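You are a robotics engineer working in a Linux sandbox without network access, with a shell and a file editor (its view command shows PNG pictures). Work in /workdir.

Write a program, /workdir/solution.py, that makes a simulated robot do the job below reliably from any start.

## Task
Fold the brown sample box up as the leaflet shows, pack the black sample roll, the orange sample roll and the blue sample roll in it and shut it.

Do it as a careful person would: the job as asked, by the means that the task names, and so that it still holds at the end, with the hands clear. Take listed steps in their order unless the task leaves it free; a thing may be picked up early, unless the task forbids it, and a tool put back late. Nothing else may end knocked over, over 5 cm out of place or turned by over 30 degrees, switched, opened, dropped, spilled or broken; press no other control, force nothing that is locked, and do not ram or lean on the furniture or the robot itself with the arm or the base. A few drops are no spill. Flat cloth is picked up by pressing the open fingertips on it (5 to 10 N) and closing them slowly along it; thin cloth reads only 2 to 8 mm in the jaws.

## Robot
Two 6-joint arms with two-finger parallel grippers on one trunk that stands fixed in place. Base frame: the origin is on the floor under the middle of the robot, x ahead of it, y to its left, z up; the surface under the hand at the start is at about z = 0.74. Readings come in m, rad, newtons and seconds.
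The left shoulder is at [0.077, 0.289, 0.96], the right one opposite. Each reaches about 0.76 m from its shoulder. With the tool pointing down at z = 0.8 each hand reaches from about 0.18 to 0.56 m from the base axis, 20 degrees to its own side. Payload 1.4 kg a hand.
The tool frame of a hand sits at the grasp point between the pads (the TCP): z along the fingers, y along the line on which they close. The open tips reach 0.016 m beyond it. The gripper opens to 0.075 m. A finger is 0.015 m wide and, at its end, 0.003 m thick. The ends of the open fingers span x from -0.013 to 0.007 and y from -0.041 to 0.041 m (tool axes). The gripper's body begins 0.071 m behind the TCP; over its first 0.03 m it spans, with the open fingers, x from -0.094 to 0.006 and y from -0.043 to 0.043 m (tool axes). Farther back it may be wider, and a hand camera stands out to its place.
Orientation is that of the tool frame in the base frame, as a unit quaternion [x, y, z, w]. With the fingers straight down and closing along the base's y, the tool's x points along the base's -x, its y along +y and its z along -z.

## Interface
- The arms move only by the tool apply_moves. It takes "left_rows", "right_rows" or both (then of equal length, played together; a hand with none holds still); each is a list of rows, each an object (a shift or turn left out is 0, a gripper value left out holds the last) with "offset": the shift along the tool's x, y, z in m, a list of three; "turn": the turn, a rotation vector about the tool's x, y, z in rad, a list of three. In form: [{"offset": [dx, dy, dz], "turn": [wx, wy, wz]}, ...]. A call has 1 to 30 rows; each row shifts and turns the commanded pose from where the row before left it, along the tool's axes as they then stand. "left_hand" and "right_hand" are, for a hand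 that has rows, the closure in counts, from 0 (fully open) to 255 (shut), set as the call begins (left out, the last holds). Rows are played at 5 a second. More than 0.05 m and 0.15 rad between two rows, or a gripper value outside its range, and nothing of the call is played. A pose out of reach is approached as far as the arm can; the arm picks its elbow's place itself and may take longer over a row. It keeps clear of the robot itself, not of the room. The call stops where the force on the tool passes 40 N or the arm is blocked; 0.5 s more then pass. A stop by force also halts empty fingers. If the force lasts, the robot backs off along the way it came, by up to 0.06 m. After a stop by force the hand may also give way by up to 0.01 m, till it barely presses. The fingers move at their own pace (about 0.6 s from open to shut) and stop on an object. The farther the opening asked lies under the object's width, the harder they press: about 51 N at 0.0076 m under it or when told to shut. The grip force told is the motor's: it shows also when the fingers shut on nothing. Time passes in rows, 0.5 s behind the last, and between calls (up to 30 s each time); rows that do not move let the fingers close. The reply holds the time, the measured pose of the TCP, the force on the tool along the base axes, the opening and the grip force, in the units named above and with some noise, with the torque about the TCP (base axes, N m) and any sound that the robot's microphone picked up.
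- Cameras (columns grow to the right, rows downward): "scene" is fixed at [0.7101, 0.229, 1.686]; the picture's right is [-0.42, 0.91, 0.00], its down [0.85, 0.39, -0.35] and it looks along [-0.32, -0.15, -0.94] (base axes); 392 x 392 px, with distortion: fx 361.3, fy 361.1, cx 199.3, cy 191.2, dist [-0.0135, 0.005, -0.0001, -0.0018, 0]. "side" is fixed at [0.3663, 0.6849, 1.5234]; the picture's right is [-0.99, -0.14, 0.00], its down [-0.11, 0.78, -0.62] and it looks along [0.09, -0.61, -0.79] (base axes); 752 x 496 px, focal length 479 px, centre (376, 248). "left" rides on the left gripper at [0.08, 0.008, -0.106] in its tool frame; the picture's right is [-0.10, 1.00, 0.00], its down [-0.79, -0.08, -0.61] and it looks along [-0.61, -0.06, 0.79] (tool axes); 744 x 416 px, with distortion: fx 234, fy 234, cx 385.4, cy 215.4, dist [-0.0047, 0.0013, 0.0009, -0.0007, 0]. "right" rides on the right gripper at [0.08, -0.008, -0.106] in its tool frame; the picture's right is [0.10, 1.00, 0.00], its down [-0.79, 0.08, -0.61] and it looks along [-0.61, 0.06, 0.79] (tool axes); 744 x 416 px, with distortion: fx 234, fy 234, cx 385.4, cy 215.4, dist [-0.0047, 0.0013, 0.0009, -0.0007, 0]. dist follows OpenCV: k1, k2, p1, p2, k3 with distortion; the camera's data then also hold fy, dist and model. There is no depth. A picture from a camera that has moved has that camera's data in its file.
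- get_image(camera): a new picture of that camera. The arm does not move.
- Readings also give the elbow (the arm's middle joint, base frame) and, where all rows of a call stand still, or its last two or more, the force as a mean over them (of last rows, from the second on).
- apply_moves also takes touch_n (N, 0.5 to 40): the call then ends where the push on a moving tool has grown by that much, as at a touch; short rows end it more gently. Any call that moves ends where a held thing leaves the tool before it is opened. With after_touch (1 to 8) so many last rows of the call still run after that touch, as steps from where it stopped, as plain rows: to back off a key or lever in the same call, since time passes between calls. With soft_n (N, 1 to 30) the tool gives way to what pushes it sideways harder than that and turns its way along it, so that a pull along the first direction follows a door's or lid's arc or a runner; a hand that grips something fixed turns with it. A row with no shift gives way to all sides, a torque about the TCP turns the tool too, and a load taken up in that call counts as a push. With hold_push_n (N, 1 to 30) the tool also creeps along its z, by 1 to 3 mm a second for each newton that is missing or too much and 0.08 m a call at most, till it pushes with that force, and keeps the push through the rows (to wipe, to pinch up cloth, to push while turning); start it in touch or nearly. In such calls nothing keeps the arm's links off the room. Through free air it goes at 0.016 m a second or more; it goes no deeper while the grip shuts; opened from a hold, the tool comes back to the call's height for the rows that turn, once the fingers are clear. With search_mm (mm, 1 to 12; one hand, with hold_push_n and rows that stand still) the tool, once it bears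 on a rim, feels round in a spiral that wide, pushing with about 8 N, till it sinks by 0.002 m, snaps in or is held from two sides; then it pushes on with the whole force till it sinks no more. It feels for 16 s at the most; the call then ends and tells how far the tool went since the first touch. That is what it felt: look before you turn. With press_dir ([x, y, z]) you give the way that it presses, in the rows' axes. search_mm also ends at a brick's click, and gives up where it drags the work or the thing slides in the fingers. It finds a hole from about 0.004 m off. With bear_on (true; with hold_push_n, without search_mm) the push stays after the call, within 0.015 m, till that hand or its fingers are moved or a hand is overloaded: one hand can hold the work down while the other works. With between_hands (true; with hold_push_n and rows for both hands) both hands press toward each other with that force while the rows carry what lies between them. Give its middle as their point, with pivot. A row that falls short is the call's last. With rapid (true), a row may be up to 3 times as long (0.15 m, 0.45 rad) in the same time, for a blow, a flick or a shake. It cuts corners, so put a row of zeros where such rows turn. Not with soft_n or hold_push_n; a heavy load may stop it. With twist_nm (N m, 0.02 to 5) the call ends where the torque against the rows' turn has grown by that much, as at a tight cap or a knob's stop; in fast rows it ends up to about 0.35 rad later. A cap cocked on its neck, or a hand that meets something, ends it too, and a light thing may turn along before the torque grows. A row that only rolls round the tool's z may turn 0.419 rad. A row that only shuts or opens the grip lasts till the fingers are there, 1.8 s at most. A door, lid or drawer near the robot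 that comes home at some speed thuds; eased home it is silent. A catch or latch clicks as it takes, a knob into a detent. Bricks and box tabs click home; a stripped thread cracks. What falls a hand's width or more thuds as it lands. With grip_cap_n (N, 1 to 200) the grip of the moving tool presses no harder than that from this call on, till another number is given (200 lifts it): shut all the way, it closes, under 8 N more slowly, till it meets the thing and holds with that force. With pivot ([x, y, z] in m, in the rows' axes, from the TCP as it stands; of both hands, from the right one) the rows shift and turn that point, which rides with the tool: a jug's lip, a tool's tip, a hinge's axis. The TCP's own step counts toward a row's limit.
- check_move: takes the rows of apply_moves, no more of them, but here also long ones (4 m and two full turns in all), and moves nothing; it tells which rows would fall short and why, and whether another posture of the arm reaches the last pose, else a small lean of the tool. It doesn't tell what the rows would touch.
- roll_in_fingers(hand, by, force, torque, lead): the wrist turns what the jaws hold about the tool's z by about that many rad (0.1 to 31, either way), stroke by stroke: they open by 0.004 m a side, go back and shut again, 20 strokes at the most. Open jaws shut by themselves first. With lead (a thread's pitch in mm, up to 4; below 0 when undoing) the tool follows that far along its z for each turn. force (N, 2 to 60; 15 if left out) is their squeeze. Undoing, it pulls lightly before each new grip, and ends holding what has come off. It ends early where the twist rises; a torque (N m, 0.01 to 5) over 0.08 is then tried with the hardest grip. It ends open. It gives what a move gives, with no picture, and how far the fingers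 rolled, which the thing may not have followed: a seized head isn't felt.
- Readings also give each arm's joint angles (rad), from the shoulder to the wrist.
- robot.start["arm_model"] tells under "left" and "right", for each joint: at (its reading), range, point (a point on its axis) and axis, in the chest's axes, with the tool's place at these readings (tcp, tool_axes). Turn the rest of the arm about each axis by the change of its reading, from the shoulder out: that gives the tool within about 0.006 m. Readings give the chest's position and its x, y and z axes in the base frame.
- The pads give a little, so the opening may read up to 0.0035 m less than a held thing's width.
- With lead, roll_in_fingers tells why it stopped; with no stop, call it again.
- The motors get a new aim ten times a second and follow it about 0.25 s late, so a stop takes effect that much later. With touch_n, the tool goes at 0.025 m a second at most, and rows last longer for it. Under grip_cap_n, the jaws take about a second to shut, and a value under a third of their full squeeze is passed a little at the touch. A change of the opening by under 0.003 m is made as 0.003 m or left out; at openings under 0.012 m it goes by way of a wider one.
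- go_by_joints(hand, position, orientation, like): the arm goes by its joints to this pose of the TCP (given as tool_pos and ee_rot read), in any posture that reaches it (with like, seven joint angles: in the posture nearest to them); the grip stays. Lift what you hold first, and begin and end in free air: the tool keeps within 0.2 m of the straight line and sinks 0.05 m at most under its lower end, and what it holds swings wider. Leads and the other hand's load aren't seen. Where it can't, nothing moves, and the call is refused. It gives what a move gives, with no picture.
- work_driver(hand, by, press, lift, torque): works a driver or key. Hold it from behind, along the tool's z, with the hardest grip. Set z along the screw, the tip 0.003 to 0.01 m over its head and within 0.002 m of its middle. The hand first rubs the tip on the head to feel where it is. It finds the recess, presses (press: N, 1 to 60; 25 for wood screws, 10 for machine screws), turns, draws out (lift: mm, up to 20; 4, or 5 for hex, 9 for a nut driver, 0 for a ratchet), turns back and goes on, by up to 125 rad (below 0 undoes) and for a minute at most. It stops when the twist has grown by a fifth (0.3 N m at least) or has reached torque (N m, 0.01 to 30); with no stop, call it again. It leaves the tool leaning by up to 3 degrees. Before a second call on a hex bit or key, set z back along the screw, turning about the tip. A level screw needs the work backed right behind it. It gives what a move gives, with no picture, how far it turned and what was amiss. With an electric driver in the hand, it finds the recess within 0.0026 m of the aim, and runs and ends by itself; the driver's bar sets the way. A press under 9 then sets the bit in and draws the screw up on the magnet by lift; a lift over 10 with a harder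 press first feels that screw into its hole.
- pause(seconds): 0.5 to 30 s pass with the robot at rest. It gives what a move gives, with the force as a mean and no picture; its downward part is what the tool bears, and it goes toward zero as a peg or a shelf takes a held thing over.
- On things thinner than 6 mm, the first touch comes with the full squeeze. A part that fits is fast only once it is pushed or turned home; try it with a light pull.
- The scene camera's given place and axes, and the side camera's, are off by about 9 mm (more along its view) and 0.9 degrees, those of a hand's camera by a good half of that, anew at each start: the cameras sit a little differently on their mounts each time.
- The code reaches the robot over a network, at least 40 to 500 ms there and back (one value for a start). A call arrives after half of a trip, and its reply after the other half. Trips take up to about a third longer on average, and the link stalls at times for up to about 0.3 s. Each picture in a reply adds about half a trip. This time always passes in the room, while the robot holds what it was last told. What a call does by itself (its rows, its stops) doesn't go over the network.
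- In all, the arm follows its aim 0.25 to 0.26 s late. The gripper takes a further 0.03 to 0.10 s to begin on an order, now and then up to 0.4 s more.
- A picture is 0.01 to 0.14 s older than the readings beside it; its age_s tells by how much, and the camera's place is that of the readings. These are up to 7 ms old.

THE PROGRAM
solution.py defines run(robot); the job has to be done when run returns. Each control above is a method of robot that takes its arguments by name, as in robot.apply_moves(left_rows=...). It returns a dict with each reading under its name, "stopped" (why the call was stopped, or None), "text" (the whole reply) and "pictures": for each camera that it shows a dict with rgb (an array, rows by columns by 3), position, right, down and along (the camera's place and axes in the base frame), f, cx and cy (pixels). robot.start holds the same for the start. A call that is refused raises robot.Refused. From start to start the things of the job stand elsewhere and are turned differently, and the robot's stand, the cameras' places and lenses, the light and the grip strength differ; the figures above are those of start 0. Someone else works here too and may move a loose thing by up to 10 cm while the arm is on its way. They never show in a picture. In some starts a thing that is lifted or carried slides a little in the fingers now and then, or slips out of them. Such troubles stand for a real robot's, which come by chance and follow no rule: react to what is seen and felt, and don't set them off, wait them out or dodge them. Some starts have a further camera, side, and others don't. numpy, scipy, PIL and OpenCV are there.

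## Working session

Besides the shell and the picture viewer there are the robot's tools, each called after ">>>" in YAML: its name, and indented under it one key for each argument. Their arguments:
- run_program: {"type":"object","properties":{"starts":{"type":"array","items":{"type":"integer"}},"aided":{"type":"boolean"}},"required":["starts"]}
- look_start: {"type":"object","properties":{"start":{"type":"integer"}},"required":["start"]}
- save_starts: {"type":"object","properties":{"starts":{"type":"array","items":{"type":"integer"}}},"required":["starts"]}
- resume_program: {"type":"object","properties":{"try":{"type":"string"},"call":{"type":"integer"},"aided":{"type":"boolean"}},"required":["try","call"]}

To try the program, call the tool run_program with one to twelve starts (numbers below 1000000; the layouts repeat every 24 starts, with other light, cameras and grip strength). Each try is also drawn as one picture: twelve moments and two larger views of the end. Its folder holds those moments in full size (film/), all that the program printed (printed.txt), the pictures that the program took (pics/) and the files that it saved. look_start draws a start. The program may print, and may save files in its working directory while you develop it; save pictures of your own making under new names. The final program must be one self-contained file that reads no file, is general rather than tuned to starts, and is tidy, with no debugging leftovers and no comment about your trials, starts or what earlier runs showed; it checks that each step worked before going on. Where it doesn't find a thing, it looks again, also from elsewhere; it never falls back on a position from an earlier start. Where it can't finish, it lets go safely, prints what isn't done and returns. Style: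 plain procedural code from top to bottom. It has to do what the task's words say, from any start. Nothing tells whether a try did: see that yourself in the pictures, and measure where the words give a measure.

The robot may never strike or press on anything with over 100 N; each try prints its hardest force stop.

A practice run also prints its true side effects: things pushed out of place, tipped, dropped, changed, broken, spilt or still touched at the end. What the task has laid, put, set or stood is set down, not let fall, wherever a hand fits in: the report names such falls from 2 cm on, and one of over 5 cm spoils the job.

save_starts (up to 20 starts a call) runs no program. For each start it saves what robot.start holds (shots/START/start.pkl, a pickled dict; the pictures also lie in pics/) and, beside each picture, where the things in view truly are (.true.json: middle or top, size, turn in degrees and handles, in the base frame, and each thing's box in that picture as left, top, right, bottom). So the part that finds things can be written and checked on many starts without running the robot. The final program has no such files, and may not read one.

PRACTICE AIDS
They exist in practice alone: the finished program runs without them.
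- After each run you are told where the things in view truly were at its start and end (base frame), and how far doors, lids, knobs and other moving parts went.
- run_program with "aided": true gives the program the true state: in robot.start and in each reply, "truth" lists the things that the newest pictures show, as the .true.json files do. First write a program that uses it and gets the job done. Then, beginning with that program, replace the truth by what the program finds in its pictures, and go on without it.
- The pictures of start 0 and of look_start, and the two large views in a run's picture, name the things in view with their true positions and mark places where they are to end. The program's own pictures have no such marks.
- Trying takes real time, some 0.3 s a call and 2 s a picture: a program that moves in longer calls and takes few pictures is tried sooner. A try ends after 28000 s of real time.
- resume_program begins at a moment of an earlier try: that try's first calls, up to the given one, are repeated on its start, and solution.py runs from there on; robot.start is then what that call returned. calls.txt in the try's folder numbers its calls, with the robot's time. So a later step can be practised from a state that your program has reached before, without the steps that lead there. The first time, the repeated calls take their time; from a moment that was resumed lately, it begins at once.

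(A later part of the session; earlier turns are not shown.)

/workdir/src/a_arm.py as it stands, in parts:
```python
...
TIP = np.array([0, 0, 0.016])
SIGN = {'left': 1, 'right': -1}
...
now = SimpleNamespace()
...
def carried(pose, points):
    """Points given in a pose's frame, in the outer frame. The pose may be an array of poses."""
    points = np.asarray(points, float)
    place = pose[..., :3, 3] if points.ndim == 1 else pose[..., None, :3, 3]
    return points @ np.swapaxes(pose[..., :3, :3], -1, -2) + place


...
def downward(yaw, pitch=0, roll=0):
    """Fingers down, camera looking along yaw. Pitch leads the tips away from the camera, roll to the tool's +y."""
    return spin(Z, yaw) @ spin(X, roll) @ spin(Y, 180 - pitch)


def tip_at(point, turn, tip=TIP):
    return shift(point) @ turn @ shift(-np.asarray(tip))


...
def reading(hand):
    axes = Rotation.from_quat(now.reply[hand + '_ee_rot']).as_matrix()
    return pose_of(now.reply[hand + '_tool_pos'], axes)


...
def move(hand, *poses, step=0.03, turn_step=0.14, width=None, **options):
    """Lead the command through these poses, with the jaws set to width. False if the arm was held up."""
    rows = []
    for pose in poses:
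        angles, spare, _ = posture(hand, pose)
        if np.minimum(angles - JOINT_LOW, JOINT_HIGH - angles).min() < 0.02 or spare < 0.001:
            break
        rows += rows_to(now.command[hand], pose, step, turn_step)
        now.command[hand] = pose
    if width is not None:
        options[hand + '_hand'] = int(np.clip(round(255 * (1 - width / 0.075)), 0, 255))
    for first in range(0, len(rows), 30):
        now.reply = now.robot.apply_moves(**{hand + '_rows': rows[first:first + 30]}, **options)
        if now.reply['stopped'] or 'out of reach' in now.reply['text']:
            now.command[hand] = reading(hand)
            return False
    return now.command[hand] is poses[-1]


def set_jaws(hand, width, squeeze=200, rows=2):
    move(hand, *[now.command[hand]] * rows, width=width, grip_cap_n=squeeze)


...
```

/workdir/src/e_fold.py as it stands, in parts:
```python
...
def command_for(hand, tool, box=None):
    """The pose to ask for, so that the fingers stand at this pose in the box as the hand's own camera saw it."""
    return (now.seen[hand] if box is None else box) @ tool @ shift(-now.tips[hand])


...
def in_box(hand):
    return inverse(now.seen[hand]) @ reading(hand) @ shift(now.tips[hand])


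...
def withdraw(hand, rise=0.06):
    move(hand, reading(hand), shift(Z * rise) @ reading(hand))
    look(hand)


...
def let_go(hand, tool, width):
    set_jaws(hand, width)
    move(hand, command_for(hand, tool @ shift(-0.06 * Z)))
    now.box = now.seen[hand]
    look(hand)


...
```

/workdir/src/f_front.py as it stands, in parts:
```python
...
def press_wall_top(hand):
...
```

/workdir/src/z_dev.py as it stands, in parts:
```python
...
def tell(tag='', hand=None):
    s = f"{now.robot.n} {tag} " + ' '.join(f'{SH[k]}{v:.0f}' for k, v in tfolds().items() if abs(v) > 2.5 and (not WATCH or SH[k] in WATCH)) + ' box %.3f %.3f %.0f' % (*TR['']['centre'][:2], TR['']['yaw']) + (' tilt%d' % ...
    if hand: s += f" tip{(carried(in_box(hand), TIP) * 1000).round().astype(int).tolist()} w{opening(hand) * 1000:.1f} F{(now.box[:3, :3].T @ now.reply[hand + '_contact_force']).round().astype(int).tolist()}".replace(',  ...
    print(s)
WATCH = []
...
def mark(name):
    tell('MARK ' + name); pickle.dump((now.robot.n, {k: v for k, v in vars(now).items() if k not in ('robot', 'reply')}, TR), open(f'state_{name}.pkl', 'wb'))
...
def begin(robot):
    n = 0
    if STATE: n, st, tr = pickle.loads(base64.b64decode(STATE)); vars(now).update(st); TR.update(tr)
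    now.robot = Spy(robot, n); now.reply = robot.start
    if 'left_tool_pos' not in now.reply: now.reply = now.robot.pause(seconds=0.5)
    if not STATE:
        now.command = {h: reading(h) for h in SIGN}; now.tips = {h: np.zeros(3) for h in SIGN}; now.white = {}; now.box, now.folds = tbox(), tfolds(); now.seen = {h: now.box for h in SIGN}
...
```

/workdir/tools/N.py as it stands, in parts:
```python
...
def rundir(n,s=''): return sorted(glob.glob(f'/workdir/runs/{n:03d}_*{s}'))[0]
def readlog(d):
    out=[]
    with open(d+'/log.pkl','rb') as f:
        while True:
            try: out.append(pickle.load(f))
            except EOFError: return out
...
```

```bash
cd /workdir; cat exp/see.py; cat exp/lib.py | head -140
```

```text
# ---------------------------------------------------------------- model of the box
CARD=0.003
def mirrored(pts): return [(-u,v) for u,v in pts[::-1]]
def across(pts): return pts+mirrored(pts)
SIDE=[(.0815,-.0832),(.1198,-.0832),(.1198,.0832),(.0815,.0832)]
FEAR=[(.085,-.0832),(.085,-.1325),(.1085,-.1325),(.118,-.114),(.118,-.0832)]
BEAR=[(.118,.0832),(.118,.109),(.1085,.1285),(.085,.1285),(.085,.0832)]
WING=[(.077,.1295),(.085,.132),(.093,.138),(.1015,.1505),(.107,.164),(.107,.2697),(.077,.280)]
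TAB=[(.029,-.169),(.029,-.172),(.061,-.172),(.061,-.169)]
# name: parent, point on the hinge, hinge axis, convex pieces
PANELS={'floor':(None,None,None,[across([(.0815,-.0866),(.0815,.0866)])]),
 'RS':('floor',(.0815,0),(0,-1),[SIDE]),'LS':('floor',(-.0815,0),(0,1),[mirrored(SIDE)]),
 'RFE':('RS',(0,-.0832),(-1,0),[FEAR]),'LFE':('LS',(0,-.0832),(-1,0),[mirrored(FEAR)]),
 'RBE':('RS',(0,.0832),(1,0),[BEAR]),'LBE':('LS',(0,.0832),(1,0),[mirrored(BEAR)]),
 'FW':('floor',(0,-.0866),(-1,0),[across([(.083,-.1247),(.083,-.0866)])]),
 'WT':('FW',(0,-.1247),(-1,0),[across([(.080,-.1315),(.080,-.1247)])]),
 'IW':('WT',(0,-.1315),(-1,0),[across([(.076,-.169),(.079,-.1315)]),TAB,mirrored(TAB)]),
 'BW':('floor',(0,.0866),(1,0),[across([(.0815,.0866),(.0815,.1244)])]),
 'LID':('BW',(0,.1244),(1,0),[across([(.077,.1244),(.077,.2875)])]),
 'FL':('LID',(0,.2875),(1,0),[across([(.072,.2875),(.061,.3175)])]),
 'RW':('LID',(.077,0),(0,-1),[WING]),'LW':('LID',(-.077,0),(0,1),[mirrored(WING)])}
def frames(A):
    F={}
    for k,(par,pt,ax,_) in PANELS.items():
        if par is None: F[k]=(np.zeros(3),np.eye(3)); continue
        c=np.array([*pt,CARD/2]); R=(Rx(rad(A.get(k,0))*ax[0]) if ax[0] else Ry(rad(A.get(k,0))*ax[1])); p0,R0=F[par]
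        F[k]=(p0+R0@(c-R@c),R0@R)
    return F
def at(A,k,p): o,R=frames(A)[k]; return o+np.asarray(p)@R.T
def rim_points():
    out={}
    for k,(_,_,_,pieces) in PANELS.items():
        P=[];D=[]
        for poly in pieces:
            poly=np.array(poly)
            for a,b in zip(poly,np.roll(poly,-1,0)):
                L=np.linalg.norm(b-a); n=int(L/0.005)
                for t in (np.arange(n)+.5)/max(n,1):
                    for z in (0,CARD): P.append([*(a+t*(b-a)),z]); D.append([*((b-a)/L),0])
        out[k]=(np.array(P),np.array(D))
    return out
RIM=rim_points()
def project(cam,X):
    d=np.asarray(X)-cam['position']; z=np.maximum(d@cam['along'],0.01); x=d@cam['right']/z; y=d@cam['down']/z
    k=cam.get('dist',np.zeros(5)); r2=np.minimum(x*x+y*y,4); f=1+k[0]*r2+k[1]*r2*r2
    return np.stack([cam['f']*(x*f+2*k[2]*x*y+k[3]*(r2+2*x*x))+cam['cx'],cam.get('fy',cam['f'])*(y*f+k[2]*(r2+2*y*y)+2*k[3]*x*y)+cam['cy']],-1)
def ray(cam,px):
    K=np.array([[cam['f'],0,cam['cx']],[0,cam.get('fy',cam['f']),cam['cy']],[0,0,1.]])
    n=cv2.undistortPoints(np.array(px,float).reshape(-1,1,2),K,np.array(cam.get('dist',np.zeros(5)),float)).reshape(-1,2)
    return n[:,:1]*cam['right']+n[:,1:]*cam['down']+cam['along']
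def fill(mask,cam,X,val=1,k=1):
    X=np.asarray(X); z=(X-cam['position'])@cam['along']-0.015
    if z.max()<=0: return
    if z.min()<0: X=np.array([a for a,s in zip(X,z) if s>0]+[a+(b-a)*s/(s-t) for a,s in zip(X,z) if s>0 for b,t in zip(X,z) if t<=0])
    q=(project(cam,X)+.5)*k-.5
    cv2.fillConvexPoly(mask,cv2.convexHull(np.clip(q*16,-3e5,3e5).astype(np.int32)),val,shift=4)
def silhouette(cam,box,A,k=1,names=PANELS):
    h,w=cam['rgb'].shape[:2]; m=np.zeros((h*k,w*k),np.uint8); F=frames(A)
    for n in names:
        o,R=F[n]
        for poly in PANELS[n][3]: fill(m,cam,box[0]+(o+np.array([(u,v,z) for u,v in poly for z in (0,CARD)])@R.T)@box[1].T,1,k)
    return m
def sample(im,q): return cv2.remap(im,q[...,0].astype(np.float32),q[...,1].astype(np.float32),cv2.INTER_LINEAR,borderMode=cv2.BORDER_CONSTANT)
def colours(cam,white=(1,1,1)):
    im=cv2.GaussianBlur(cam['rgb'].astype(np.float32),(0,0),0.8)/np.float32(white)+2
    a=np.log(im[...,0]/im[...,1]); b=np.log(im[...,1]/im[...,2]); v=im.mean(2)
    card=np.clip((a-.03)/.08,0,1)*np.clip((b-.08)/.08,0,1)*np.clip((v-35)/15,0,1)*np.clip((.45-a)/.1,0,1)
    green=np.clip((-a-.05)/.08,0,1)*np.clip((b+.05)/.08,0,1)
    return card,green,im[...,0]-im[...,1]
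def moved(box,A,free,x):
    return (box[0]+x[:3],Rot.from_rotvec(x[3:6]).as_matrix()@box[1]),{**A,**{k:A.get(k,0)+np.degrees(t) for k,t in zip(free,x[6:])}}
def fit(views,box,A,free={},sd=(.02,.02,.02,.08,.08,.1),reach=(40,25,14,8,5,4,3),dbg=None):
    "views: (camera, card, green, redness, hidden); free: hinge -> doubt in degrees"
    x=np.zeros(6+len(free)); prior=np.diag(1/np.r_[sd,rad(list(free.values()))])
    def points(x,sel):
        b,a=moved(box,A,free,x); F=frames(a)
        return b[0]+np.vstack([F[k][0]+RIM[k][0]@F[k][1].T for k in PANELS])[sel]@b[1].T
    for L in reach:
        b,a=moved(box,A,free,x); F=frames(a); X=points(x,slice(None)); D=np.vstack([RIM[k][1]@F[k][1].T for k in PANELS])@b[1].T
        obs=[]; tried=0
        for cam,card,green,red,hidden in views:
            m=silhouette(cam,b,a,2).astype(np.float32); q=project(cam,X); t=project(cam,X+D*.001)-q; ln=np.linalg.norm(t,axis=1); n=t[:,::-1]*[1,-1]/(ln[:,None]+1e-9)
            s=sample(m,2*(q[:,None]+np.array([-2.5,-.9,.9,2.5])[:,None]*n[:,None])+.5)
            fwd=(s[:,0]>.9)&(s[:,1]>.9)&(s[:,2:].sum(1)<.3); bwd=(s[:,3]>.9)&(s[:,2]>.9)&(s[:,:2].sum(1)<.3); n[bwd]*=-1
            h,w=card.shape
            ok=(fwd|bwd)&((X-cam['position'])@cam['along']>.03)&(q>3).all(1)&(q<[w-4,h-4]).all(1)&(ln>.08)&(sample(hidden,q[:,None])[:,0]<.5)
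            i=np.flatnonzero(ok); tried+=len(i)
            if not len(i): continue
            o=np.arange(-L-4,L+5); line=q[i,None]+o[:,None]*n[i,None]; free_=1-sample(hidden,line)
            c=sample(card,line)*free_; g=sample(green,line)*free_; r=sample(red,line)
            sc=(c[:,:-8]+c[:,1:-7]+c[:,2:-6])*(g[:,6:-2]+g[:,7:-1]+g[:,8:])/9; grad=r[:,3:-5]-r[:,5:-3]
            val=np.where(sc>.3,grad*(1-.4*np.abs(o[4:-4])/L),0); j=val.argmax(1); k=np.arange(len(i)); good=val[k,j]>0
            gr=np.maximum(r[:,:-2]-r[:,2:],0)[k[:,None],j[:,None]+np.arange(1,6)]**2+1e-9
            d=o[j+4]+(gr*np.arange(-2,3)).sum(1)/gr.sum(1)
            i,d=i[good],d[good]; obs.append((cam,i,n[i],q[i]+d[:,None]*n[i],np.minimum(1,np.sqrt(ln[i]*5/4))))
        found=sum(len(o[1]) for o in obs)
        if found<12: return None
        def res(x):
            X=points(x,slice(None)); return np.concatenate([((project(cam,X[i])-e)*n).sum(1) for cam,i,n,e,_ in obs])
        w0=np.concatenate([o[4] for o in obs]); r=res(x); J=np.array([(res(x+d*1e-5)-r)/1e-5 for d in np.eye(len(x))]).T; dx=np.zeros(len(x))
        for c in (L,L/2,L/4,L/4):
            w=w0/np.sqrt(1+((r+J@dx)/c)**2)/(L/2)
            H=np.vstack([J*w[:,None],prior]); dx=np.linalg.lstsq(H,-np.r_[r*w,prior@x],rcond=None)[0]
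        x=x+dx; r=r+J@dx
    b,a=moved(box,A,free,x)
    if dbg is not None: dbg+=obs
    return {'box':b,'A':a,'found':int((np.abs(r)<1.5).sum()),'tried':tried,'rms':float(np.sqrt(np.mean(np.minimum(r*r,4)))),'sd':np.sqrt(np.diag(np.linalg.inv(H.T@H)))}
# ---------------------------------------------------------------- the gripper in its own camera
FINGER=[(.006,0,.016),(-.005,0,.016),(.006,.0025,.016),(-.005,.0025,.016),(.007,.008,-.014),(.008,.026,-.056),(.008,0,-.056),(-.052,0,-.032),(-.052,.012,-.032),(-.052,.026,-.056),(-.052,0,-.056)]
BODY=[(x,y,z) for x in (-.094,.008) for y in (-.045,.045) for z in (-.067,-.16)]
def gripper_mask(cam,pose,w,grow=3):
    m=np.zeros(cam['rgb'].shape[:2],np.uint8); p,R=pose
    for s in (1,-1): fill(m,cam,p+np.array([(x,s*(y+w/2),z) for x,y,z in FINGER])@R.T)
    fill(m,cam,p+np.array(BODY)@R.T)
    return cv2.dilate(m,np.ones((2*grow+1,)*2,np.uint8)) if grow else m
MOUNT={h:(np.array([.08,.008*s,-.106]),Rot.from_matrix(np.array([[-.1*s,1,0],[-.79,-.08*s,-.61],[-.609,-.06*s,.791]]).T).as_matrix()) for h,s in (('left',1),('right',-1))}
def toolof(h,cam):
    R=Rot.from_matrix(np.array([cam['right'],cam['down'],cam['along']]).T@MOUNT[h][1].T).as_matrix()
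    return cam['position']-R@MOUNT[h][0],R
def find_tips(cam,pose,w):
    "shift of the fingers (tool axes) against where the camera's given place puts them, and the camera's white"
    p,R=pose; im=cam['rgb'].astype(np.float32)
    core=cv2.erode(gripper_mask(cam,pose,w,0),np.ones((25,25),np.uint8))>0; grey=np.median(im[core],0); white=grey/grey.mean()
    im=cv2.GaussianBlur(im/white,(0,0),0.6); light=im.mean(2)+(im.max(2)-im.min(2)); logl=np.log(light+5)
    edge=[((.006,.00255+.181*t,.016-t),(0,.181,-1),(0,1,0)) for t in np.arange(.002,.026,.0015)]+[((x,0,.0159),(1,0,0),(0,-1,0)) for x in np.arange(-.0035,.0045,.001)]
    edge+=[((-.0045-t,0,.016-t),(1,0,1),(0,-1,0)) for t in np.arange(.002,.014,.0015)]+[((.006,y,.016),(0,1,0),(1,0,1)) for y in (.001,.0013,.0016)]
    X,D,O=[np.vstack([np.array([e[k] for e in edge])*[1,s,1]+(k==0)*np.array([0,s*w/2,0]) for s in (1,-1)]) for k in range(3)]
    to_px=lambda X:project(cam,p+X@R.T)
    q=to_px(X); n=(to_px(X+D*1e-3)-q)[:,::-1]*[1,-1]; n/=np.linalg.norm(n,axis=1)[:,None]; n*=np.sign(((to_px(X+O*1e-3)-q)*n).sum(1))[:,None]
    grid=np.stack(np.meshgrid(*[np.arange(-.015,.0151,.0012)]*3),-1).reshape(-1,1,3); q=to_px(X[::2]+grid)
    d=grid[np.clip(sample(logl,q+2*n[::2])-sample(logl,q-2*n[::2]),-.5,.5).mean(1).argmax(),0]
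    for L in (4,2.5,2):
        q=to_px(X+d); o=np.arange(-L-1,L+1.01,.25); g=sample(light,q[:,None]+o[:,None]*n[:,None]); g=np.maximum(g[:,8:]-g[:,:-8],0)
        g=np.maximum(g-.6*g.max(1)[:,None],0)+1e-9; r=(g*o[4:-4]).sum(1)/g.sum(1)
        J=np.array([((to_px(X+d+e*1e-4)-q)*n).sum(1)/1e-4 for e in np.eye(3)]).T; step=np.zeros(3)
        for _ in range(4): wt=1/np.sqrt(1+((r-J@step)/.4)**2); step=np.linalg.lstsq(J*wt[:,None],r*wt,rcond=None)[0]
        d=d+step
    return d,white,float(np.percentile(np.abs(r-J@step),80))
import numpy as np, cv2, time
from scipy.spatial.transform import Rotation as Rot
np.set_printoptions(precision=4,suppress=True,linewidth=200)
T0=np.diag([-1.,1,-1]); Z0=0.74
def Rx(a): c,s=np.cos(a),np.sin(a); return np.array([[1,0,0],[0,c,-s],[0,s,c]])
def Ry(a): c,s=np.cos(a),np.sin(a); return np.array([[c,0,s],[0,1,0],[-s,0,c]])
def Rz(a): c,s=np.cos(a),np.sin(a); return np.array([[c,-s,0],[s,c,0],[0,0,1]])
rad=np.radians
def ori(yaw,pitch=0,roll=0):
    "yaw: where the camera looks; pitch>0: tip leads away from the camera; roll>0: tip leads to tool +y"
    return Rz(rad(yaw))@Rx(rad(roll))@Ry(-rad(pitch))@T0
G={'cmd':{},'r':None,'robot':None,'th':{}}
SH={'left side':'LS','right side':'RS','left front ear':'LFE','right front ear':'RFE','left back ear':'LBE','right back ear':'RBE','front wall':'FW','wall top':'WT','inner wall':'IW','back wall':'BW','lid':'LID','lid flap':'FL','left lid wing':'LW','right lid wing':'RW'}
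def note(r):
    if 'left_tool_pos' in r:
        G['r']=r
        import pickle
        with open('log.pkl','ab') as f: pickle.dump(({k:v for k,v in r.items() if k!='pictures'},dict(G['cmd'])),f)
    tr=r.get('truth')
    if tr:
        tr=tr['things'] if isinstance(tr,dict) else tr
        G['now']={t['name'].replace('brown sample box','').strip():t for t in tr}
        G['th'].update(G['now'])
    return r
def init(robot):
    G['robot']=robot; note(robot.start)
    for h in ('left','right'): G['cmd'][h]=meas(h)
def meas(h):
    r=G['r']; return np.array(r[h+'_tool_pos']),Rot.from_quat(r[h+'_ee_rot']).as_matrix()
def boxpose():
    th=G['th']; c=np.array(th['']['centre'][:2]); a=rad(th['']['yaw'])
    return np.r_[c,Z0],Rz(a)
def setbox(): G['B']=boxpose()
def tobase(p,R,tip):
    c,B=G['B']; R=B@R; return c+B@np.array(p,float)-R@np.array(tip,float),R
TIP=(0,0,0.016)
def W(p,R,tip=TIP): return tobase(p,R,tip)
def status(tag,hands=('left','right')):
    r=G['r']; c,B=G['B']; s=f"{tag:10s} t{r['t']:.0f} "
    for h in hands:
        p,R=meas(h); e=B.T@(p-G['cmd'][h][0]); q=B.T@(p+R@np.array(TIP)-c)
        s+=f"{h[0].upper()}{np.round(q*1000).astype(int).tolist()} e{np.round(e*1000).astype(int).tolist()} F{np.round(B.T@r[h+'_contact_force']).astype(int).tolist()} "
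    n=G.get('now',{})
    s+=' '.join(f"{SH[k]}{n[k]['now']:.0f}" for k in SH if k in n and abs(n[k]['now'])>0.6)
    if '' in n: s+=f" box{np.round(B.T@(np.array(n['']['centre'])-c)*1000).astype(int).tolist()},{n['']['yaw']:.0f},{n['']['tilt']}"
    if r['stopped']: s+=' STOP '+str(r['stopped'])[:90]
    for l in r['text'].split('\n'):
        if 'sound' in l or 'hear' in l: s+=' '+l
    print(s.replace(', ',','))
def go(h,pose):
    G['cmd'][h]=pose
    r=note(G['robot'].go_by_joints(hand=h,position=pose[0].tolist(),orientation=Rot.from_matrix(pose[1]).as_quat().tolist())); G['cmd'][h]=pose; return r
def move(left=None,right=None,step=0.03,ang=0.14,grip={},**kw):
    paths={h:(w if isinstance(w,list) else [w]) for h,w in (('left',left),('right',right)) if w is not None}
    n=max(len(w) for w in paths.values()); rows={h:[] for h in paths}
    for i in range(n):
        seg={h:(G['cmd'][h],w[min(i,len(w)-1)]) for h,w in paths.items()}
        k=max(int(np.ceil(max(np.linalg.norm(b[0]-a[0])/step,Rot.from_matrix(a[1].T@b[1]).magnitude()/ang,1e-6))) for a,b in seg.values())
        for h,(a,b) in seg.items():
            w=Rot.from_matrix(a[1].T@b[1]).as_rotvec()/k; R=a[1]
            for j in range(k):
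                rows[h].append({'offset':(R.T@(b[0]-a[0])/k).tolist(),'turn':w.tolist()}); R=R@Rot.from_rotvec(w).as_matrix()
            G['cmd'][h]=b
            q,mg,rc=ik(h,*b)
            if mg<0.02 or rc<0.002: raise RuntimeError(f'{h} limit {q.round(2)} {mg:.2f} {rc:.3f}')
    m=len(next(iter(rows.values())))
    for i in range(0,m,30):
        a={h+'_rows':rows[h][i:i+30] for h in rows}; a.update({h+'_hand':v for h,v in grip.items()})
        r=note(G['robot'].apply_moves(**a,**kw))
        ex=[l for l in r['text'].split('\n') if not l.startswith(('left_','right_','chest','t:','stopped')) and 'allow a turn' not in l and 'stops so far' not in l]
        if ex: print('   |',' / '.join(ex)[:300])
        if 'out of reach' in r['text']:
            for h in rows: G['cmd'][h]=meas(h)
        if r['stopped']:
            if 'as much as' not in r['stopped']: print('STOPPED',r['stopped'][:75])
            for h in rows: G['cmd'][h]=meas(h)
            break
    return r
def grip(h,v,**kw): return note(G['robot'].apply_moves(**{h+'_rows':[{}],h+'_hand':v},**kw))
def pic(c): return note(G['robot'].get_image(camera=c))
def pause(s): return note(G['robot'].pause(seconds=s))
def extra(r): 
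    print('   |',' / '.join(l for l in r['text'].split('\n') if not l.startswith(('left_','right_','chest','t:')))[:400])
def tipnow(h,tip=TIP):
    c,B=G['B']; p,R=meas(h); return B.T@(p+R@np.array(tip)-c)
def touch(h,d=(0,0,-0.03),n=3):
    p,R=G['cmd'][h]; return move(**{h:(p+G['B'][1]@np.array(d),R)},step=0.002,touch_n=n)

LO=np.array([-2.583,-1.536,0,0.035,-1.536,0.035,-2.059]);HI=np.array([3.019,2.059,0,3.054,1.536,3.107,2.059])
def ik(hand,p,R):
    s=1 if hand=='left' else -1
    W=np.asarray(p)+R@np.array([-0.044,0,-0.1663])-np.array([0.06,0.3*s,0.96])
    az=np.arctan2(W[1],W[0])
    M=Rz(-az)@R@T0
    a=np.arcsin(np.clip(-M[1,2],-1,1)); th=np.arctan2(M[0,2],M[2,2]); g=np.arctan2(M[1,0],M[1,1])
    r=np.hypot(W[0],W[1])-0.02+0.074*np.sin(th); z=W[2]+0.074*np.cos(th)
    d=np.hypot(r,z); L1=0.264; L2=np.hypot(0.245,0.06)
    c=(L1*L1+d*d-L2*L2)/(2*L1*d)
    q1=np.arctan2(r,z)-np.arccos(np.clip(c,-1,1))
    er,ez=r-L1*np.sin(q1),z-L1*np.cos(q1)
    f=np.arctan2(-ez,er)+np.arctan2(0.06,0.245)
    q=np.array([-s*az,q1,0,f-q1+np.pi/2,th-f+np.pi/2,s*a+np.pi/2,s*g])
    m=np.delete(np.minimum(q-LO,HI-q),2).min()
    return q,m,L1+L2-d
def fk(hand,q):
    s=1 if hand=='left' else -1
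    R=Rz(-s*q[0]); p=np.array([0.06,0.3*s,0.96])+R@[0.02,0,0]; pts=[p]
    R=R@Ry(q[1]); p=p+R@[0,0,0.264]; pts.append(p)
    R=R@Ry(q[3]-np.pi/2); p=p+R@[0.245,0,0.06]; pts.append(p)
    R=R@Ry(q[4]-np.pi/2); p=p+R@[0,0,-0.074]; pts.append(p)
    R=R@Rx(s*(q[5]-np.pi/2))@Rz(s*q[6])@T0
    return p+R@[0.044,0,0.1663],R,pts
def jac(hand,q):
    p,R,_=fk(hand,q); J=np.zeros((6,6))
    for c,j in enumerate((0,1,3,4,5,6)):
        d=np.array(q,float); d[j]+=1e-6; p2,R2,_=fk(hand,d)
        J[:3,c]=(p2-p)/1e-6; J[3:,c]=Rot.from_matrix(R2@R.T).as_rotvec()/1e-6
    return J

KJ=np.array([80,80,80,10,10,10.]); JI=[0,1,3,4,5,6]
def loaded(h,pose,F,at=TIP,M=(0,0,0)):
    "command that makes the tool, standing at pose, push with F (box axes) at tool point at"
    p,R=pose; B=G['B'][1]; F=B@np.array(F,float); q=ik(h,p,R)[0]; J=jac(h,q)
    q[JI]+=J.T@np.r_[F,np.cross(R@np.array(at),F)+B@np.array(M,float)]/KJ
    return fk(h,q)[:2]
def force(h,at=TIP):
    "push of the tool from the joints' lag"
    q=ik(h,*meas(h))[0]; qc=ik(h,*G['cmd'][h])[0]
    w=np.linalg.solve(jac(h,q).T,KJ*(qc-q)[JI]); B=G['B'][1]
    return B.T@w[:3]
def ang(k):
    return [t['now'] for n,t in G['th'].items() if SH.get(n)==k][0]
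```

View /workdir/runs/053_start16/film.png

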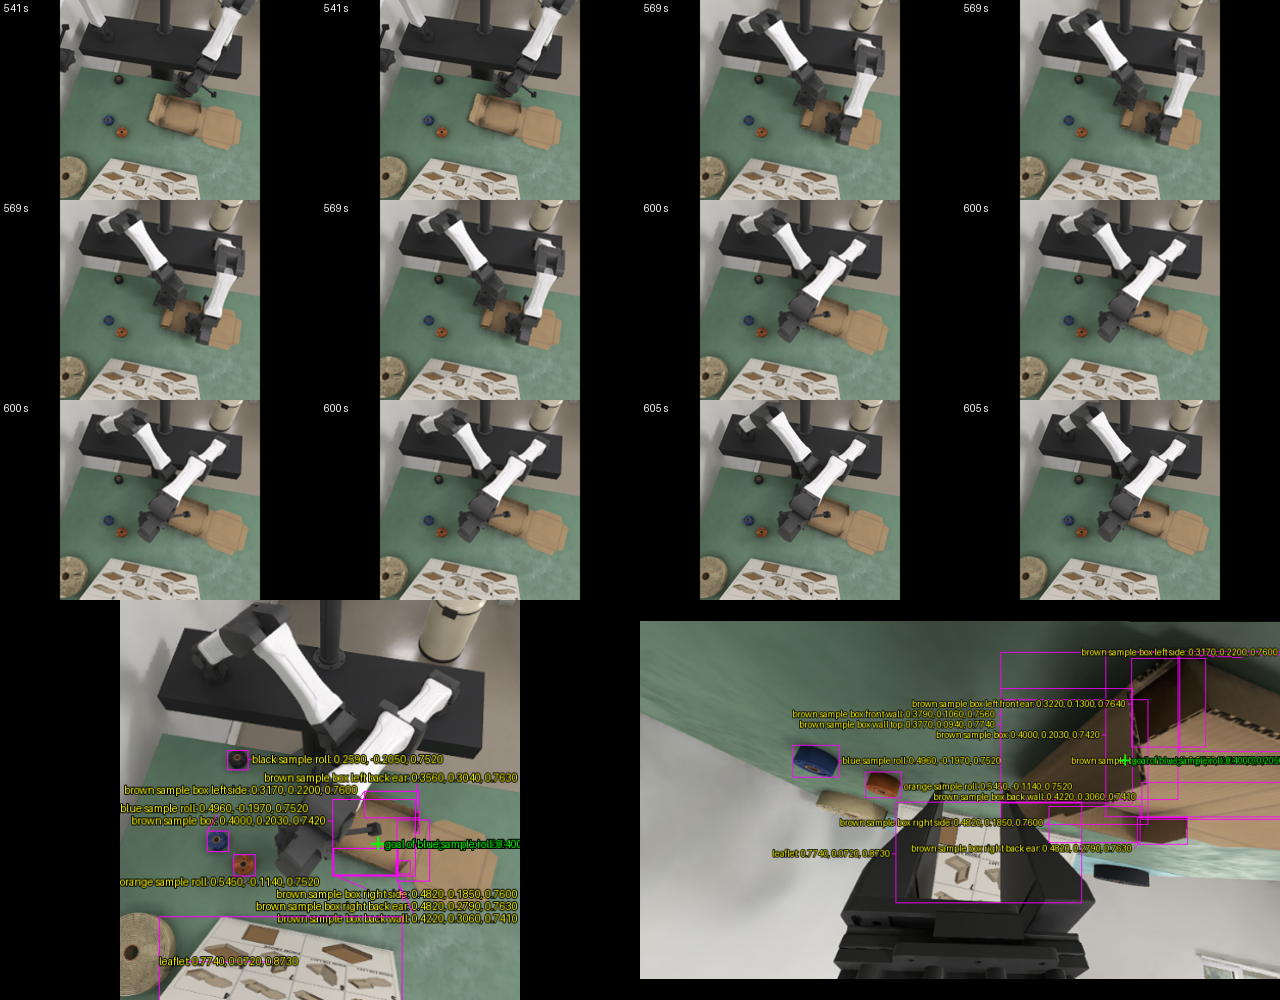

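```bash
cd /workdir; head -30 runs/053_start16/printed.txt; cat runs/052_start16/printed.txt | head -50; ls runs/053_start16 runs/053_start16/pics; cat tools/mont.py
```

```text
roll 0 0.6
hold 0 0.6
328 hold_down LS79 RS83 LFE78 RFE85 FW38 box 0.406 0.165 -5 tip[-2,30,-1] w0.0 F[-3,0,21]
335   (30, 0, 0) [ -30. -174.   25.] LS79 RS83 LFE78 RFE85 FW38 box 0.406 0.165 -5 tip[-29,-175,26] w50.2 F[1,0,2]
336   (55, 3, 2) [ -30. -151.   50.] LS79 RS83 LFE80 RFE85 FW58 WT3 box 0.406 0.165 -5 tip[-30,-149,49] w49.9 F[0,-2,-2]
337   (78, 6, 4) [ -30. -121.   63.] LS79 RS82 LFE87 RFE88 FW81 WT4 IW4 box 0.406 0.165 -5 tip[-31,-119,65] w49.9 F[-1,-3,-1]
338   (92, 12, 9) [-30. -98.  64.] LS79 RS82 LFE107 RFE118 FW93 WT14 IW10 box 0.406 0.165 -5 tip[-31,-94,65] w49.9 F[0,-5,3]
339   (93, 35, 12) [-30. -85.  58.] LS78 RS81 LFE117 RFE130 FW95 WT41 IW12 box 0.406 0.165 -5 tip[-32,-80,56] w49.9 F[-3,-10,3]
340   (93, 55, 13) [-30. -78.  50.] LS78 RS81 LFE113 RFE124 FW94 WT57 IW13 box 0.406 0.165 -5 tip[-33,-78,49] w50.2 F[0,-2,7]
341   (88, 65, 25) [-30. -79.  43.] LS81 RS81 LFE115 RFE115 FW93 WT64 IW15 box 0.406 0.165 -5 tip[-33,-81,45] w50.2 F[-2,-1,10]
342   back 4 LS81 RS81 LFE114 RFE114 FW93 WT58 IW31 box 0.406 0.165 -5 tip[-35,-82,40] w50.5 F[0,5,15]
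343   back 6 LS82 RS82 LFE114 RFE114 FW93 WT58 IW33 box 0.406 0.165 -5 tip[-35,-83,39] w50.5 F[0,5,14]
344   back 8 LS82 RS82 LFE114 RFE114 FW93 WT58 IW33 box 0.406 0.165 -5 tip[-35,-85,38] w50.8 F[1,10,14]
   | 345 stopped in row 2 (right hand): the arm was blocked (hand on something outside);  
345   back 10 LS82 RS82 LFE99 RFE99 FW92 WT57 IW26 box 0.410 0.174 -6 tip[-27,-67,48] w50.2 F[2,2,3]
346   back 12 LS83 RS82 LFE78 RFE86 FW41 WT38 IW16 box 0.409 0.179 -7 tip[-72,-189,9] w50.5 F[0,5,12]
347 pinch LS83 RS82 LFE78 RFE86 FW41 WT38 IW16 box 0.409 0.179 -7 tip[-52,-147,3] w0.0 F[-2,-5,4]
349 aside LS82 RS82 LFE79 RFE86 FW48 WT38 IW16 box 0.409 0.182 -7 tip[-49,-133,6] w0.0 F[1,2,-2]
349 MARK pinch LS82 RS82 LFE79 RFE86 FW48 WT38 IW16 box 0.409 0.182 -7
press 7 0.5639740978067747
356   push 5 LS82 RS82 LFE80 RFE86 FW50 WT38 IW16 box 0.413 0.193 -8 tip[82,-94,106] w0.0 F[7,-3,1]
357   push 12 LS82 RS82 LFE80 RFE86 FW50 WT38 IW16 box 0.413 0.193 -8 tip[70,-95,83] w0.0 F[-9,4,-1]
358   push 20 LS82 RS82 LFE80 RFE86 FW50 WT38 IW16 box 0.412 0.194 -8 tip[60,-98,59] w0.0 F[-4,2,0]
359   push 28 LS82 RS82 LFE79 RFE86 FW49 WT38 IW16 box 0.406 0.196 -10 tip[49,-102,39] w0.0 F[-6,2,1]
360   push 35 LS82 RS82 LFE79 RFE86 FW42 WT43 IW16 box 0.400 0.199 -11 tip[41,-106,22] w0.0 F[6,-2,1]
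   poor fit None
   | 367  right hand out of reach, approached as far as the arm can: row 1 (row 1: the arm would meet the other arm; short by 0.032 m and 0.0 rad)
   | 368  left hand out of reach, approached as far as the arm can: row 1 (row 1: joint 4 at its end (1 is at the shoulder); short by 0.033 m and 0.0 rad)
368 MARK fw LS81 RS82 LFE79 RFE86 FW50 WT38 IW16 box 0.400 0.203 -12
roll 0 0.5464171474333965 [ 1.      1.      1.      0.5377  0.4017  0.9177  0.5505 -0.0996  1.      1.      1.      1.    ]
332 held LS89 RS83 LFE83 RFE85 FW37 box 0.406 0.165 -5 tip[-84,44,14] w2.0 F[0,3,10]
339   (30, 0, 0) [   0. -171.   23.] [0. 0.] LS89 RS83 LFE83 RFE85 FW37 box 0.406 0.165 -5 tip[2,-172,24] w50.2 F[-1,-3,2]
340   (55, 3, 2) [   0. -149.   48.] [0. 0.] LS89 RS83 LFE87 RFE85 FW59 WT3 box 0.406 0.165 -5 tilt1 tip[3,-146,46] w49.9 F[1,-1,-2]
341   (78, 6, 4) [   0. -121.   60.] [0. 0.] LS92 RS82 LFE89 RFE88 FW82 WT4 IW3 box 0.406 0.165 -5 tilt3 tip[0,-119,61] w49.9 F[-1,-3,-1]
342   (90, 12, 9) [   0. -101.   60.] [0. 0.] LS90 RS82 LFE100 RFE96 FW91 WT11 IW7 box 0.406 0.165 -5 tilt1 tip[1,-103,60] w49.9 F[-2,-7,1]
343   (90, 35, 12) [  0. -89.  54.] [0. 0.] LS89 RS82 LFE109 RFE101 FW92 WT38 IW11 box 0.406 0.165 -5 tip[2,-92,52] w49.9 F[-5,-10,5]
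344   (90, 58, 12) [  0. -82.  45.] [-0.  0.] LS89 RS83 LFE109 RFE103 FW92 WT68 IW11 box 0.406 0.165 -5 tip[1,-88,42] w49.9 F[0,-5,7]
345   (90, 80, 12) [  0. -79.  35.] [-0.  0.] LS89 RS84 LFE109 RFE103 FW92 WT69 IW14 box 0.406 0.165 -5 tip[1,-88,41] w50.2 F[-2,-7,12]
346   (90, 90, 25) [  0. -82.  25.] [0. 0.] LS89 RS84 LFE105 RFE102 FW92 WT70 IW21 box 0.406 0.165 -5 tip[0,-89,39] w50.2 F[-3,-4,16]
347   (90, 90, 45) [  0. -87.  20.] [0. 0.] LS89 RS85 LFE101 RFE102 FW91 WT72 IW21 box 0.406 0.165 -5 tip[2,-92,40] w50.5 F[-1,2,16]
348   (90, 90, 65) [  0. -94.  17.] [0. 0.] LS89 RS90 LFE89 RFE89 FW88 WT94 IW64 box 0.405 0.164 -5 tip[1,-100,25] w50.5 F[-2,4,5]
349 pinch LS88 RS88 LFE90 RFE90 FW91 WT69 IW111 box 0.404 0.157 -6 tip[0,-88,25] w8.4 F[-2,-5,5]
349 MARK pinch LS88 RS88 LFE90 RFE90 FW91 WT69 IW111 box 0.404 0.157 -6
356 let_go LS83 RS83 LFE82 RFE86 FW52 WT48 IW60 box 0.404 0.157 -6 tip[-87,74,69] w40.0 F[0,-1,-1]
358 MARK fw LS83 RS83 LFE82 RFE86 FW52 WT48 IW60 box 0.404 0.157 -6
runs/053_start16:
calls.txt
film
film.png
log.pkl
pics
printed.txt
solution.py
state_fw.pkl
state_pinch.pkl

runs/053_start16/pics:
367_left.json
367_left.png
370_left.json
370_left.png
375_right.json
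375_right.png
397_left.json
397_left.png
406_right.json
406_right.png
409_left.json
409_left.png
412_right.json
412_right.png
import cv2,glob,numpy as np,sys
# mont.py run [idx...] : montage of the program's pictures
d=sorted(glob.glob(f'/workdir/runs/{int(sys.argv[1]):03d}_*'))[0]
f=[x for x in sorted(glob.glob(d+'/pics/*.png')) if '/000_' not in x]
sc=1.0;cols=2;idx=[]
for a in sys.argv[2:]:
    if a.startswith('s'): sc=float(a[1:])
    elif a.startswith('c'): cols=int(a[1:])
    elif ':' in a: idx+=list(range(len(f)))[slice(*[int(t) if t else None for t in a.split(':')])]
    else: idx.append(int(a))
if idx: f=[f[i] for i in idx]
I=[]
for x in f:
    im=cv2.imread(x)
    if 'left' in x[-9:] or 'right' in x[-10:]: im=im[::-1,::-1]
    o=np.zeros((416,744,3),np.uint8); h,w=min(416,im.shape[0]),min(744,im.shape[1]); o[:h,:w]=im[-h:,:w]
    o=cv2.resize(o,None,fx=sc,fy=sc,interpolation=cv2.INTER_AREA if sc<1 else cv2.INTER_CUBIC)
    cv2.putText(o,x.split('/')[-1][:-4],(3,14),0,0.5,(0,0,255),2); I.append(o)
while len(I)%cols: I.append(0*I[0])
cv2.imwrite('/workdir/v/a.png',np.vstack([np.hstack(I[i:i+cols]) for i in range(0,len(I),cols)]))
print(len(f))
```

```bash
cd /workdir; cat tools/lg.py tools/N.py; python3 tools/lg.py 53 349 360 left; sed -n 1,200p runs/053_start16/calls.txt | tail -22 | cut -c1-250
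```

```text
exec(open('/workdir/tools/N.py').read())
h=sys.argv[4] if len(sys.argv)>4 else 'left'; W=sys.argv[5].split(',') if len(sys.argv)>5 else SH.values()
for n,name,r,c,TR in readlog(rundir(int(sys.argv[1]))):
    if int(sys.argv[2])<=n<=int(sys.argv[3]) and 'left_tool_pos' in r:
        now.reply=r; B=tbox(TR); T=inverse(B)@reading(h); C=inverse(B)@c[h]; i=lambda v:str(np.round(v).astype(int).tolist()).replace(' ','')
        print(n,i(carried(T,TIP)*1000),i(ypr(T)),'c',i(carried(C,TIP)*1000),i(ypr(C)),'w%.0f g%.0f'%(opening(h)*1000,r[h+'_grasp_force']),'F',i(B[:3,:3].T@r[h+'_contact_force']),' '.join(f'{SH[k]}{v:.0f}' for k,v in tfolds(TR).items() if abs(v)>2 and SH[k] in W),'e%.2f'%ease(h,c[h],floor=0),(r['stopped'] or '')[:20])
import sys,glob,pickle,json
sys.path.insert(0,'/workdir/tools')
exec(''.join(open(f).read() for f in sorted(glob.glob('/workdir/src/[a-y]_*.py'))))
np.set_printoptions(precision=3,suppress=True,linewidth=200)
SH={'left side':'LS','right side':'RS','left front ear':'LFE','right front ear':'RFE','left back ear':'LBE','right back ear':'RBE','front wall':'FW','wall top':'WT','inner wall':'IW','back wall':'BW','lid':'LID','lid flap':'FL','left lid wing':'LW','right lid wing':'RW'}
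def rundir(n,s=''): return sorted(glob.glob(f'/workdir/runs/{n:03d}_*{s}'))[0]
def readlog(d):
    out=[]
    with open(d+'/log.pkl','rb') as f:
        while True:
            try: out.append(pickle.load(f))
            except EOFError: return out
def ypr(T):
    M=T[:3,:3]*[-1,1,-1]; return np.degrees([np.arctan2(-M[0,1],M[1,1]),-np.arctan2(-M[2,0],M[2,2]),np.arcsin(M[2,1])])
def tbox(TR): return lying(*TR['']['centre'][:2],TR['']['yaw'])
def tfolds(TR): return {k:TR[k]['now'] if k in TR else 0 for k in SH}
def tile(I,c,name='a'):
    while len(I)%c: I.append(0*I[0])
    cv2.imwrite(f'/workdir/v/{name}.png',np.vstack([np.hstack(I[i:i+c]) for i in range(0,len(I),c)]))
349 [-1,6,6] [3,1,-28] c [-18,38,-59] [0,1,-18] w0 g46 F [0,0,1] LS82 RS82 LFE79 RFE86 LBE71 RBE66 FW48 WT38 IW16 e1.00 
350 [10,-10,145] [6,1,-38] c [-3,-5,86] [4,1,-28] w0 g46 F [-1,-1,-1] LS82 RS82 LFE80 RFE86 LBE71 RBE66 FW50 WT39 IW16 e1.00 
351 [109,-123,176] [-54,16,0] c [65,-114,88] [-56,2,1] w0 g46 F [-9,3,-3] LS82 RS82 LFE80 RFE86 LBE71 RBE66 FW50 WT38 IW16 e0.63 
353 [97,-109,143] [-56,12,-1] c [78,-104,66] [-58,3,3] w0 g46 F [1,-1,1] LS82 RS82 LFE80 RFE86 LBE71 RBE66 FW50 WT38 IW16 e0.90 
354 [88,-105,120] [-56,9,0] c [67,-100,43] [-59,1,5] w0 g46 F [5,-1,1] LS82 RS82 LFE80 RFE86 LBE71 RBE66 FW50 WT38 IW16 e1.00 
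355 [86,-109,112] [-57,8,1] c [67,-100,35] [-60,0,5] w0 g46 F [6,-2,1] LS82 RS82 LFE80 RFE86 LBE71 RBE66 FW50 WT38 IW16 e1.00 
356 [96,-112,118] [-56,11,-2] c [74,-104,36] [-58,3,2] w0 g46 F [7,-3,1] LS82 RS82 LFE80 RFE86 LBE71 RBE66 FW50 WT38 IW16 e0.98 
357 [87,-114,94] [-56,10,-4] c [67,-105,14] [-58,2,0] w0 g46 F [-9,4,-1] LS82 RS82 LFE80 RFE86 LBE71 RBE66 FW50 WT38 IW16 e1.00 
358 [80,-118,69] [-56,9,-6] c [58,-105,-11] [-58,1,-2] w0 g46 F [-4,2,0] LS82 RS82 LFE80 RFE86 LBE71 RBE66 FW50 WT38 IW16 e1.00 
359 [82,-122,48] [-55,9,-8] c [57,-103,-35] [-56,0,-4] w0 g46 F [-6,2,1] LS82 RS82 LFE79 RFE86 LBE71 RBE66 FW49 WT38 IW16 e1.00 
360 [84,-127,31] [-54,9,-9] c [55,-103,-55] [-55,-1,-6] w0 g46 F [6,-2,1] LS82 RS82 LFE79 RFE86 LBE71 RBE66 FW42 WT43 IW16 e1.00 
179 321.4 s apply_moves
180 322.7 s apply_moves
181 322.8 s get_image
182 329.5 s apply_moves
183 330.5 s apply_moves
184 332.4 s apply_moves
185 332.6 s get_image
186 334.7 s apply_moves
187 336.0 s apply_moves
188 337.5 s apply_moves
189 343.0 s apply_moves
190 343.1 s get_image
191 344.3 s apply_moves
192 347.5 s apply_moves
193 348.7 s apply_moves
194 353.8 s apply_moves
195 353.9 s get_image
196 355.1 s apply_moves
197 355.9 s apply_moves
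198 356.8 s apply_moves
199 357.9 s apply_moves
200 358.9 s apply_moves
```

```bash
cd /workdir; python3 - <<'E'
exec(open('tools/N.py').read())
for n,name,r,c,TR in readlog(rundir(53)):
    if n in (344,345,367): print(n,r['text'],'\n')
E
python3 tools/lg.py 53 338 346 right FW,WT,IW; python3 tools/lg.py 53 343 346 left FW
```

```text
344 t: 571.5
left_tool_pos: [0.4089, 0.1979, 0.7541]
left_ee_rot: [0.04, 0.97, -0.238, 0.003]
left_contact_force: [-1.6, 0.3, 22.4]
left_moment: [-0.07, 0.04, 0.01]
left_opening: 0.0
left_grasp_force: 45.7
left_joint angles: [0.072, 0.789, 0.0, 1.758, 0.572, 1.091, -0.005]
left_elbow: [0.267, 0.285, 1.1459]
right_tool_pos: [0.359, 0.0906, 0.7998]
right_ee_rot: [0.05, 0.973, 0.03, 0.223]
right_contact_force: [1.5, 9.6, 14.0]
right_moment: [0.59, -0.02, 0.0]
right_opening: 0.0508
right_grasp_force: 3.3
right_joint angles: [0.96, 0.812, 0.0, 1.419, 0.609, 1.913, 1.009]
right_elbow: [0.1811, -0.1271, 1.142]
right joints allow a turn about the tool's z of: [1.047, -3.142]
chest position: [-0.0001, 0.0001, 0.96]
chest axes: [[1.0, 0.0, 0.0005], [0.0, 1.0, 0.0], [-0.0005, 0.0, 1.0]] 

345 t: 573.0
left_tool_pos: [0.4054, 0.1922, 0.7632]
left_ee_rot: [0.031, 0.966, -0.258, -0.007]
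left_contact_force: [0.8, -0.3, 0.3]
left_moment: [-0.04, 0.06, 0.02]
left_opening: 0.0
left_grasp_force: 46.3
left_joint angles: [0.072, 0.78, 0.0, 1.751, 0.606, 1.049, 0.007]
left_elbow: [0.265, 0.285, 1.148]
right_tool_pos: [0.3676, 0.1074, 0.81]
right_ee_rot: [0.061, 0.968, 0.064, 0.236]
right_contact_force: [2.0, 1.9, 2.6]
right_moment: [0.14, -0.02, 0.01]
right_opening: 0.0502
right_grasp_force: 0.7
right_joint angles: [0.962, 0.805, 0.0, 1.405, 0.559, 1.902, 1.021]
right_elbow: [0.18, -0.128, 1.143]
right joints allow a turn about the tool's z of: [1.047, -3.142]
chest position: [0.0003, -0.0, 0.96]
chest axes: [[1.0, -0.0001, 0.0], [0.0001, 1.0, 0.0], [0.0, 0.0, 1.0]]
stops so far: 1
stopped in row 2 (right hand): the arm was blocked (hand on something outside); the commanded pose is now the measured one 

367 t: 604.0
left_tool_pos: [0.5052, 0.0487, 0.9335]
left_ee_rot: [0.515, 0.829, -0.169, 0.136]
left_contact_force: [-4.6, 1.5, -2.6]
left_moment: [-0.24, -0.48, 0.01]
left_opening: 0.0
left_grasp_force: 46.2
left_joint angles: [0.443, 1.033, 0.0, 0.464, 1.4, 1.206, -0.621]
left_elbow: [0.2829, 0.194, 1.0951]
right_tool_pos: [0.349, 0.0653, 0.828]
right_ee_rot: [0.015, 0.944, -0.066, 0.323]
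right_contact_force: [-0.8, -2.0, -1.0]
right_moment: [-0.04, 0.0, 0.01]
right_opening: 0.04
right_grasp_force: 0.1
right_joint angles: [1.049, 0.74, 0.0, 1.468, 0.702, 2.206, 1.005]
right_elbow: [0.159, -0.128, 1.155]
right hand out of reach, approached as far as the arm can: row 1 (row 1: the arm would meet the other arm; short by 0.032 m and 0.0 rad)
right joints allow a turn about the tool's z of: [1.047, 0.0]
chest position: [0.0003, 0.0001, 0.96]
chest axes: [[1.0, 0.0, 0.0], [0.0, 1.0, 0.0], [0.0, 0.0, 1.0]]
stops so far: 1 

338 [-30,-85,72] [2,28,22] c [-33,-62,84] [3,29,27] w50 g0 F [0,-5,3] FW93 WT14 IW10 e0.90 
339 [-31,-72,64] [2,27,16] c [-39,-56,62] [2,26,19] w50 g0 F [-3,-10,3] FW95 WT41 IW12 e0.79 
340 [-31,-69,57] [1,27,10] c [-46,-89,26] [1,24,5] w50 g0 F [0,-2,7] FW94 WT57 IW13 e0.63 
341 [-31,-73,52] [0,25,6] c [-57,-134,-1] [1,20,-8] w50 g1 F [-2,-1,10] FW93 WT64 IW15 e0.38 
342 [-33,-74,47] [0,26,5] c [-67,-156,-14] [1,18,-12] w50 g2 F [0,5,15] FW93 WT58 IW31 e0.17 
343 [-33,-75,46] [0,26,5] c [-69,-172,-14] [2,17,-16] w50 g3 F [0,5,14] FW93 WT58 IW33 e0.11 
344 [-33,-77,45] [0,26,5] c [-72,-189,-14] [2,16,-19] w51 g3 F [1,10,14] FW93 WT58 IW33 e0.06 
345 [-28,-68,56] [1,27,9] c [-74,-216,-12] [4,15,-23] w50 g1 F [2,2,3] FW92 WT57 IW26 e-0.00 stopped in row 2 (ri
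346 [-63,-199,13] [4,17,-17] c [-70,-238,-10] [6,13,-26] w50 g2 F [-1,5,12] FW41 WT38 IW16 e-0.06 
343 [0,26,0] [0,2,-28] c [-16,56,-59] [-2,1,-18] w0 g46 F [-1,0,24] FW93 e1.00 
344 [0,26,0] [0,2,-28] c [-16,56,-59] [-2,1,-18] w0 g46 F [-2,0,22] FW93 e1.00 
345 [-6,10,9] [2,0,-30] c [-20,46,-59] [-1,1,-18] w0 g46 F [1,0,0] FW92 e1.00 stopped in row 2 (ri
346 [-1,9,6] [3,1,-28] c [-19,41,-59] [0,1,-18] w0 g46 F [1,-1,1] FW41 e1.00 
```

```bash
cd /workdir; python3 - <<'E'
import re
s=open('src/a_arm.py').read()
s=s.replace("""        if now.reply['stopped'] or 'out of reach' in now.reply['text']:
            now.command[hand] = reading(hand)
            return False
""","""        if now.reply['stopped'] or 'out of reach' in now.reply['text']:
            now.command.update({each: reading(each) for each in (SIGN if now.reply['stopped'] else [hand])})
            return False
""")
open('src/a_arm.py','w').write(s)
E
cat > exp/f3.py <<'E'
def run(robot):
    begin(robot); WATCH[:]='LS RS LFE RFE FW WT IW'.split()
    tell('start','right'); t=in_box('left'); let_go('left',t,0.04); tell('let go','right')
    set_jaws('left',0)
    now.seen['right']=now.seen['right']
    t=in_box('right'); p=carried(t,TIP)
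    set_jaws('right',0,14)
    move('right',command_for('right',tip_at((p[0]-0.02,p[1],0.017),downward(0,38)))); tell('aside','right')
    set_jaws('right',0,200); tell('aside','right'); mark('aside')
    press_wall_top('left'); tell('after','right')
    set_jaws('right',0.04); tell('open','right'); withdraw('right'); tell('up','right')
E
./mk f3 52 pinch
```

```text
resume 052_start16 349
```

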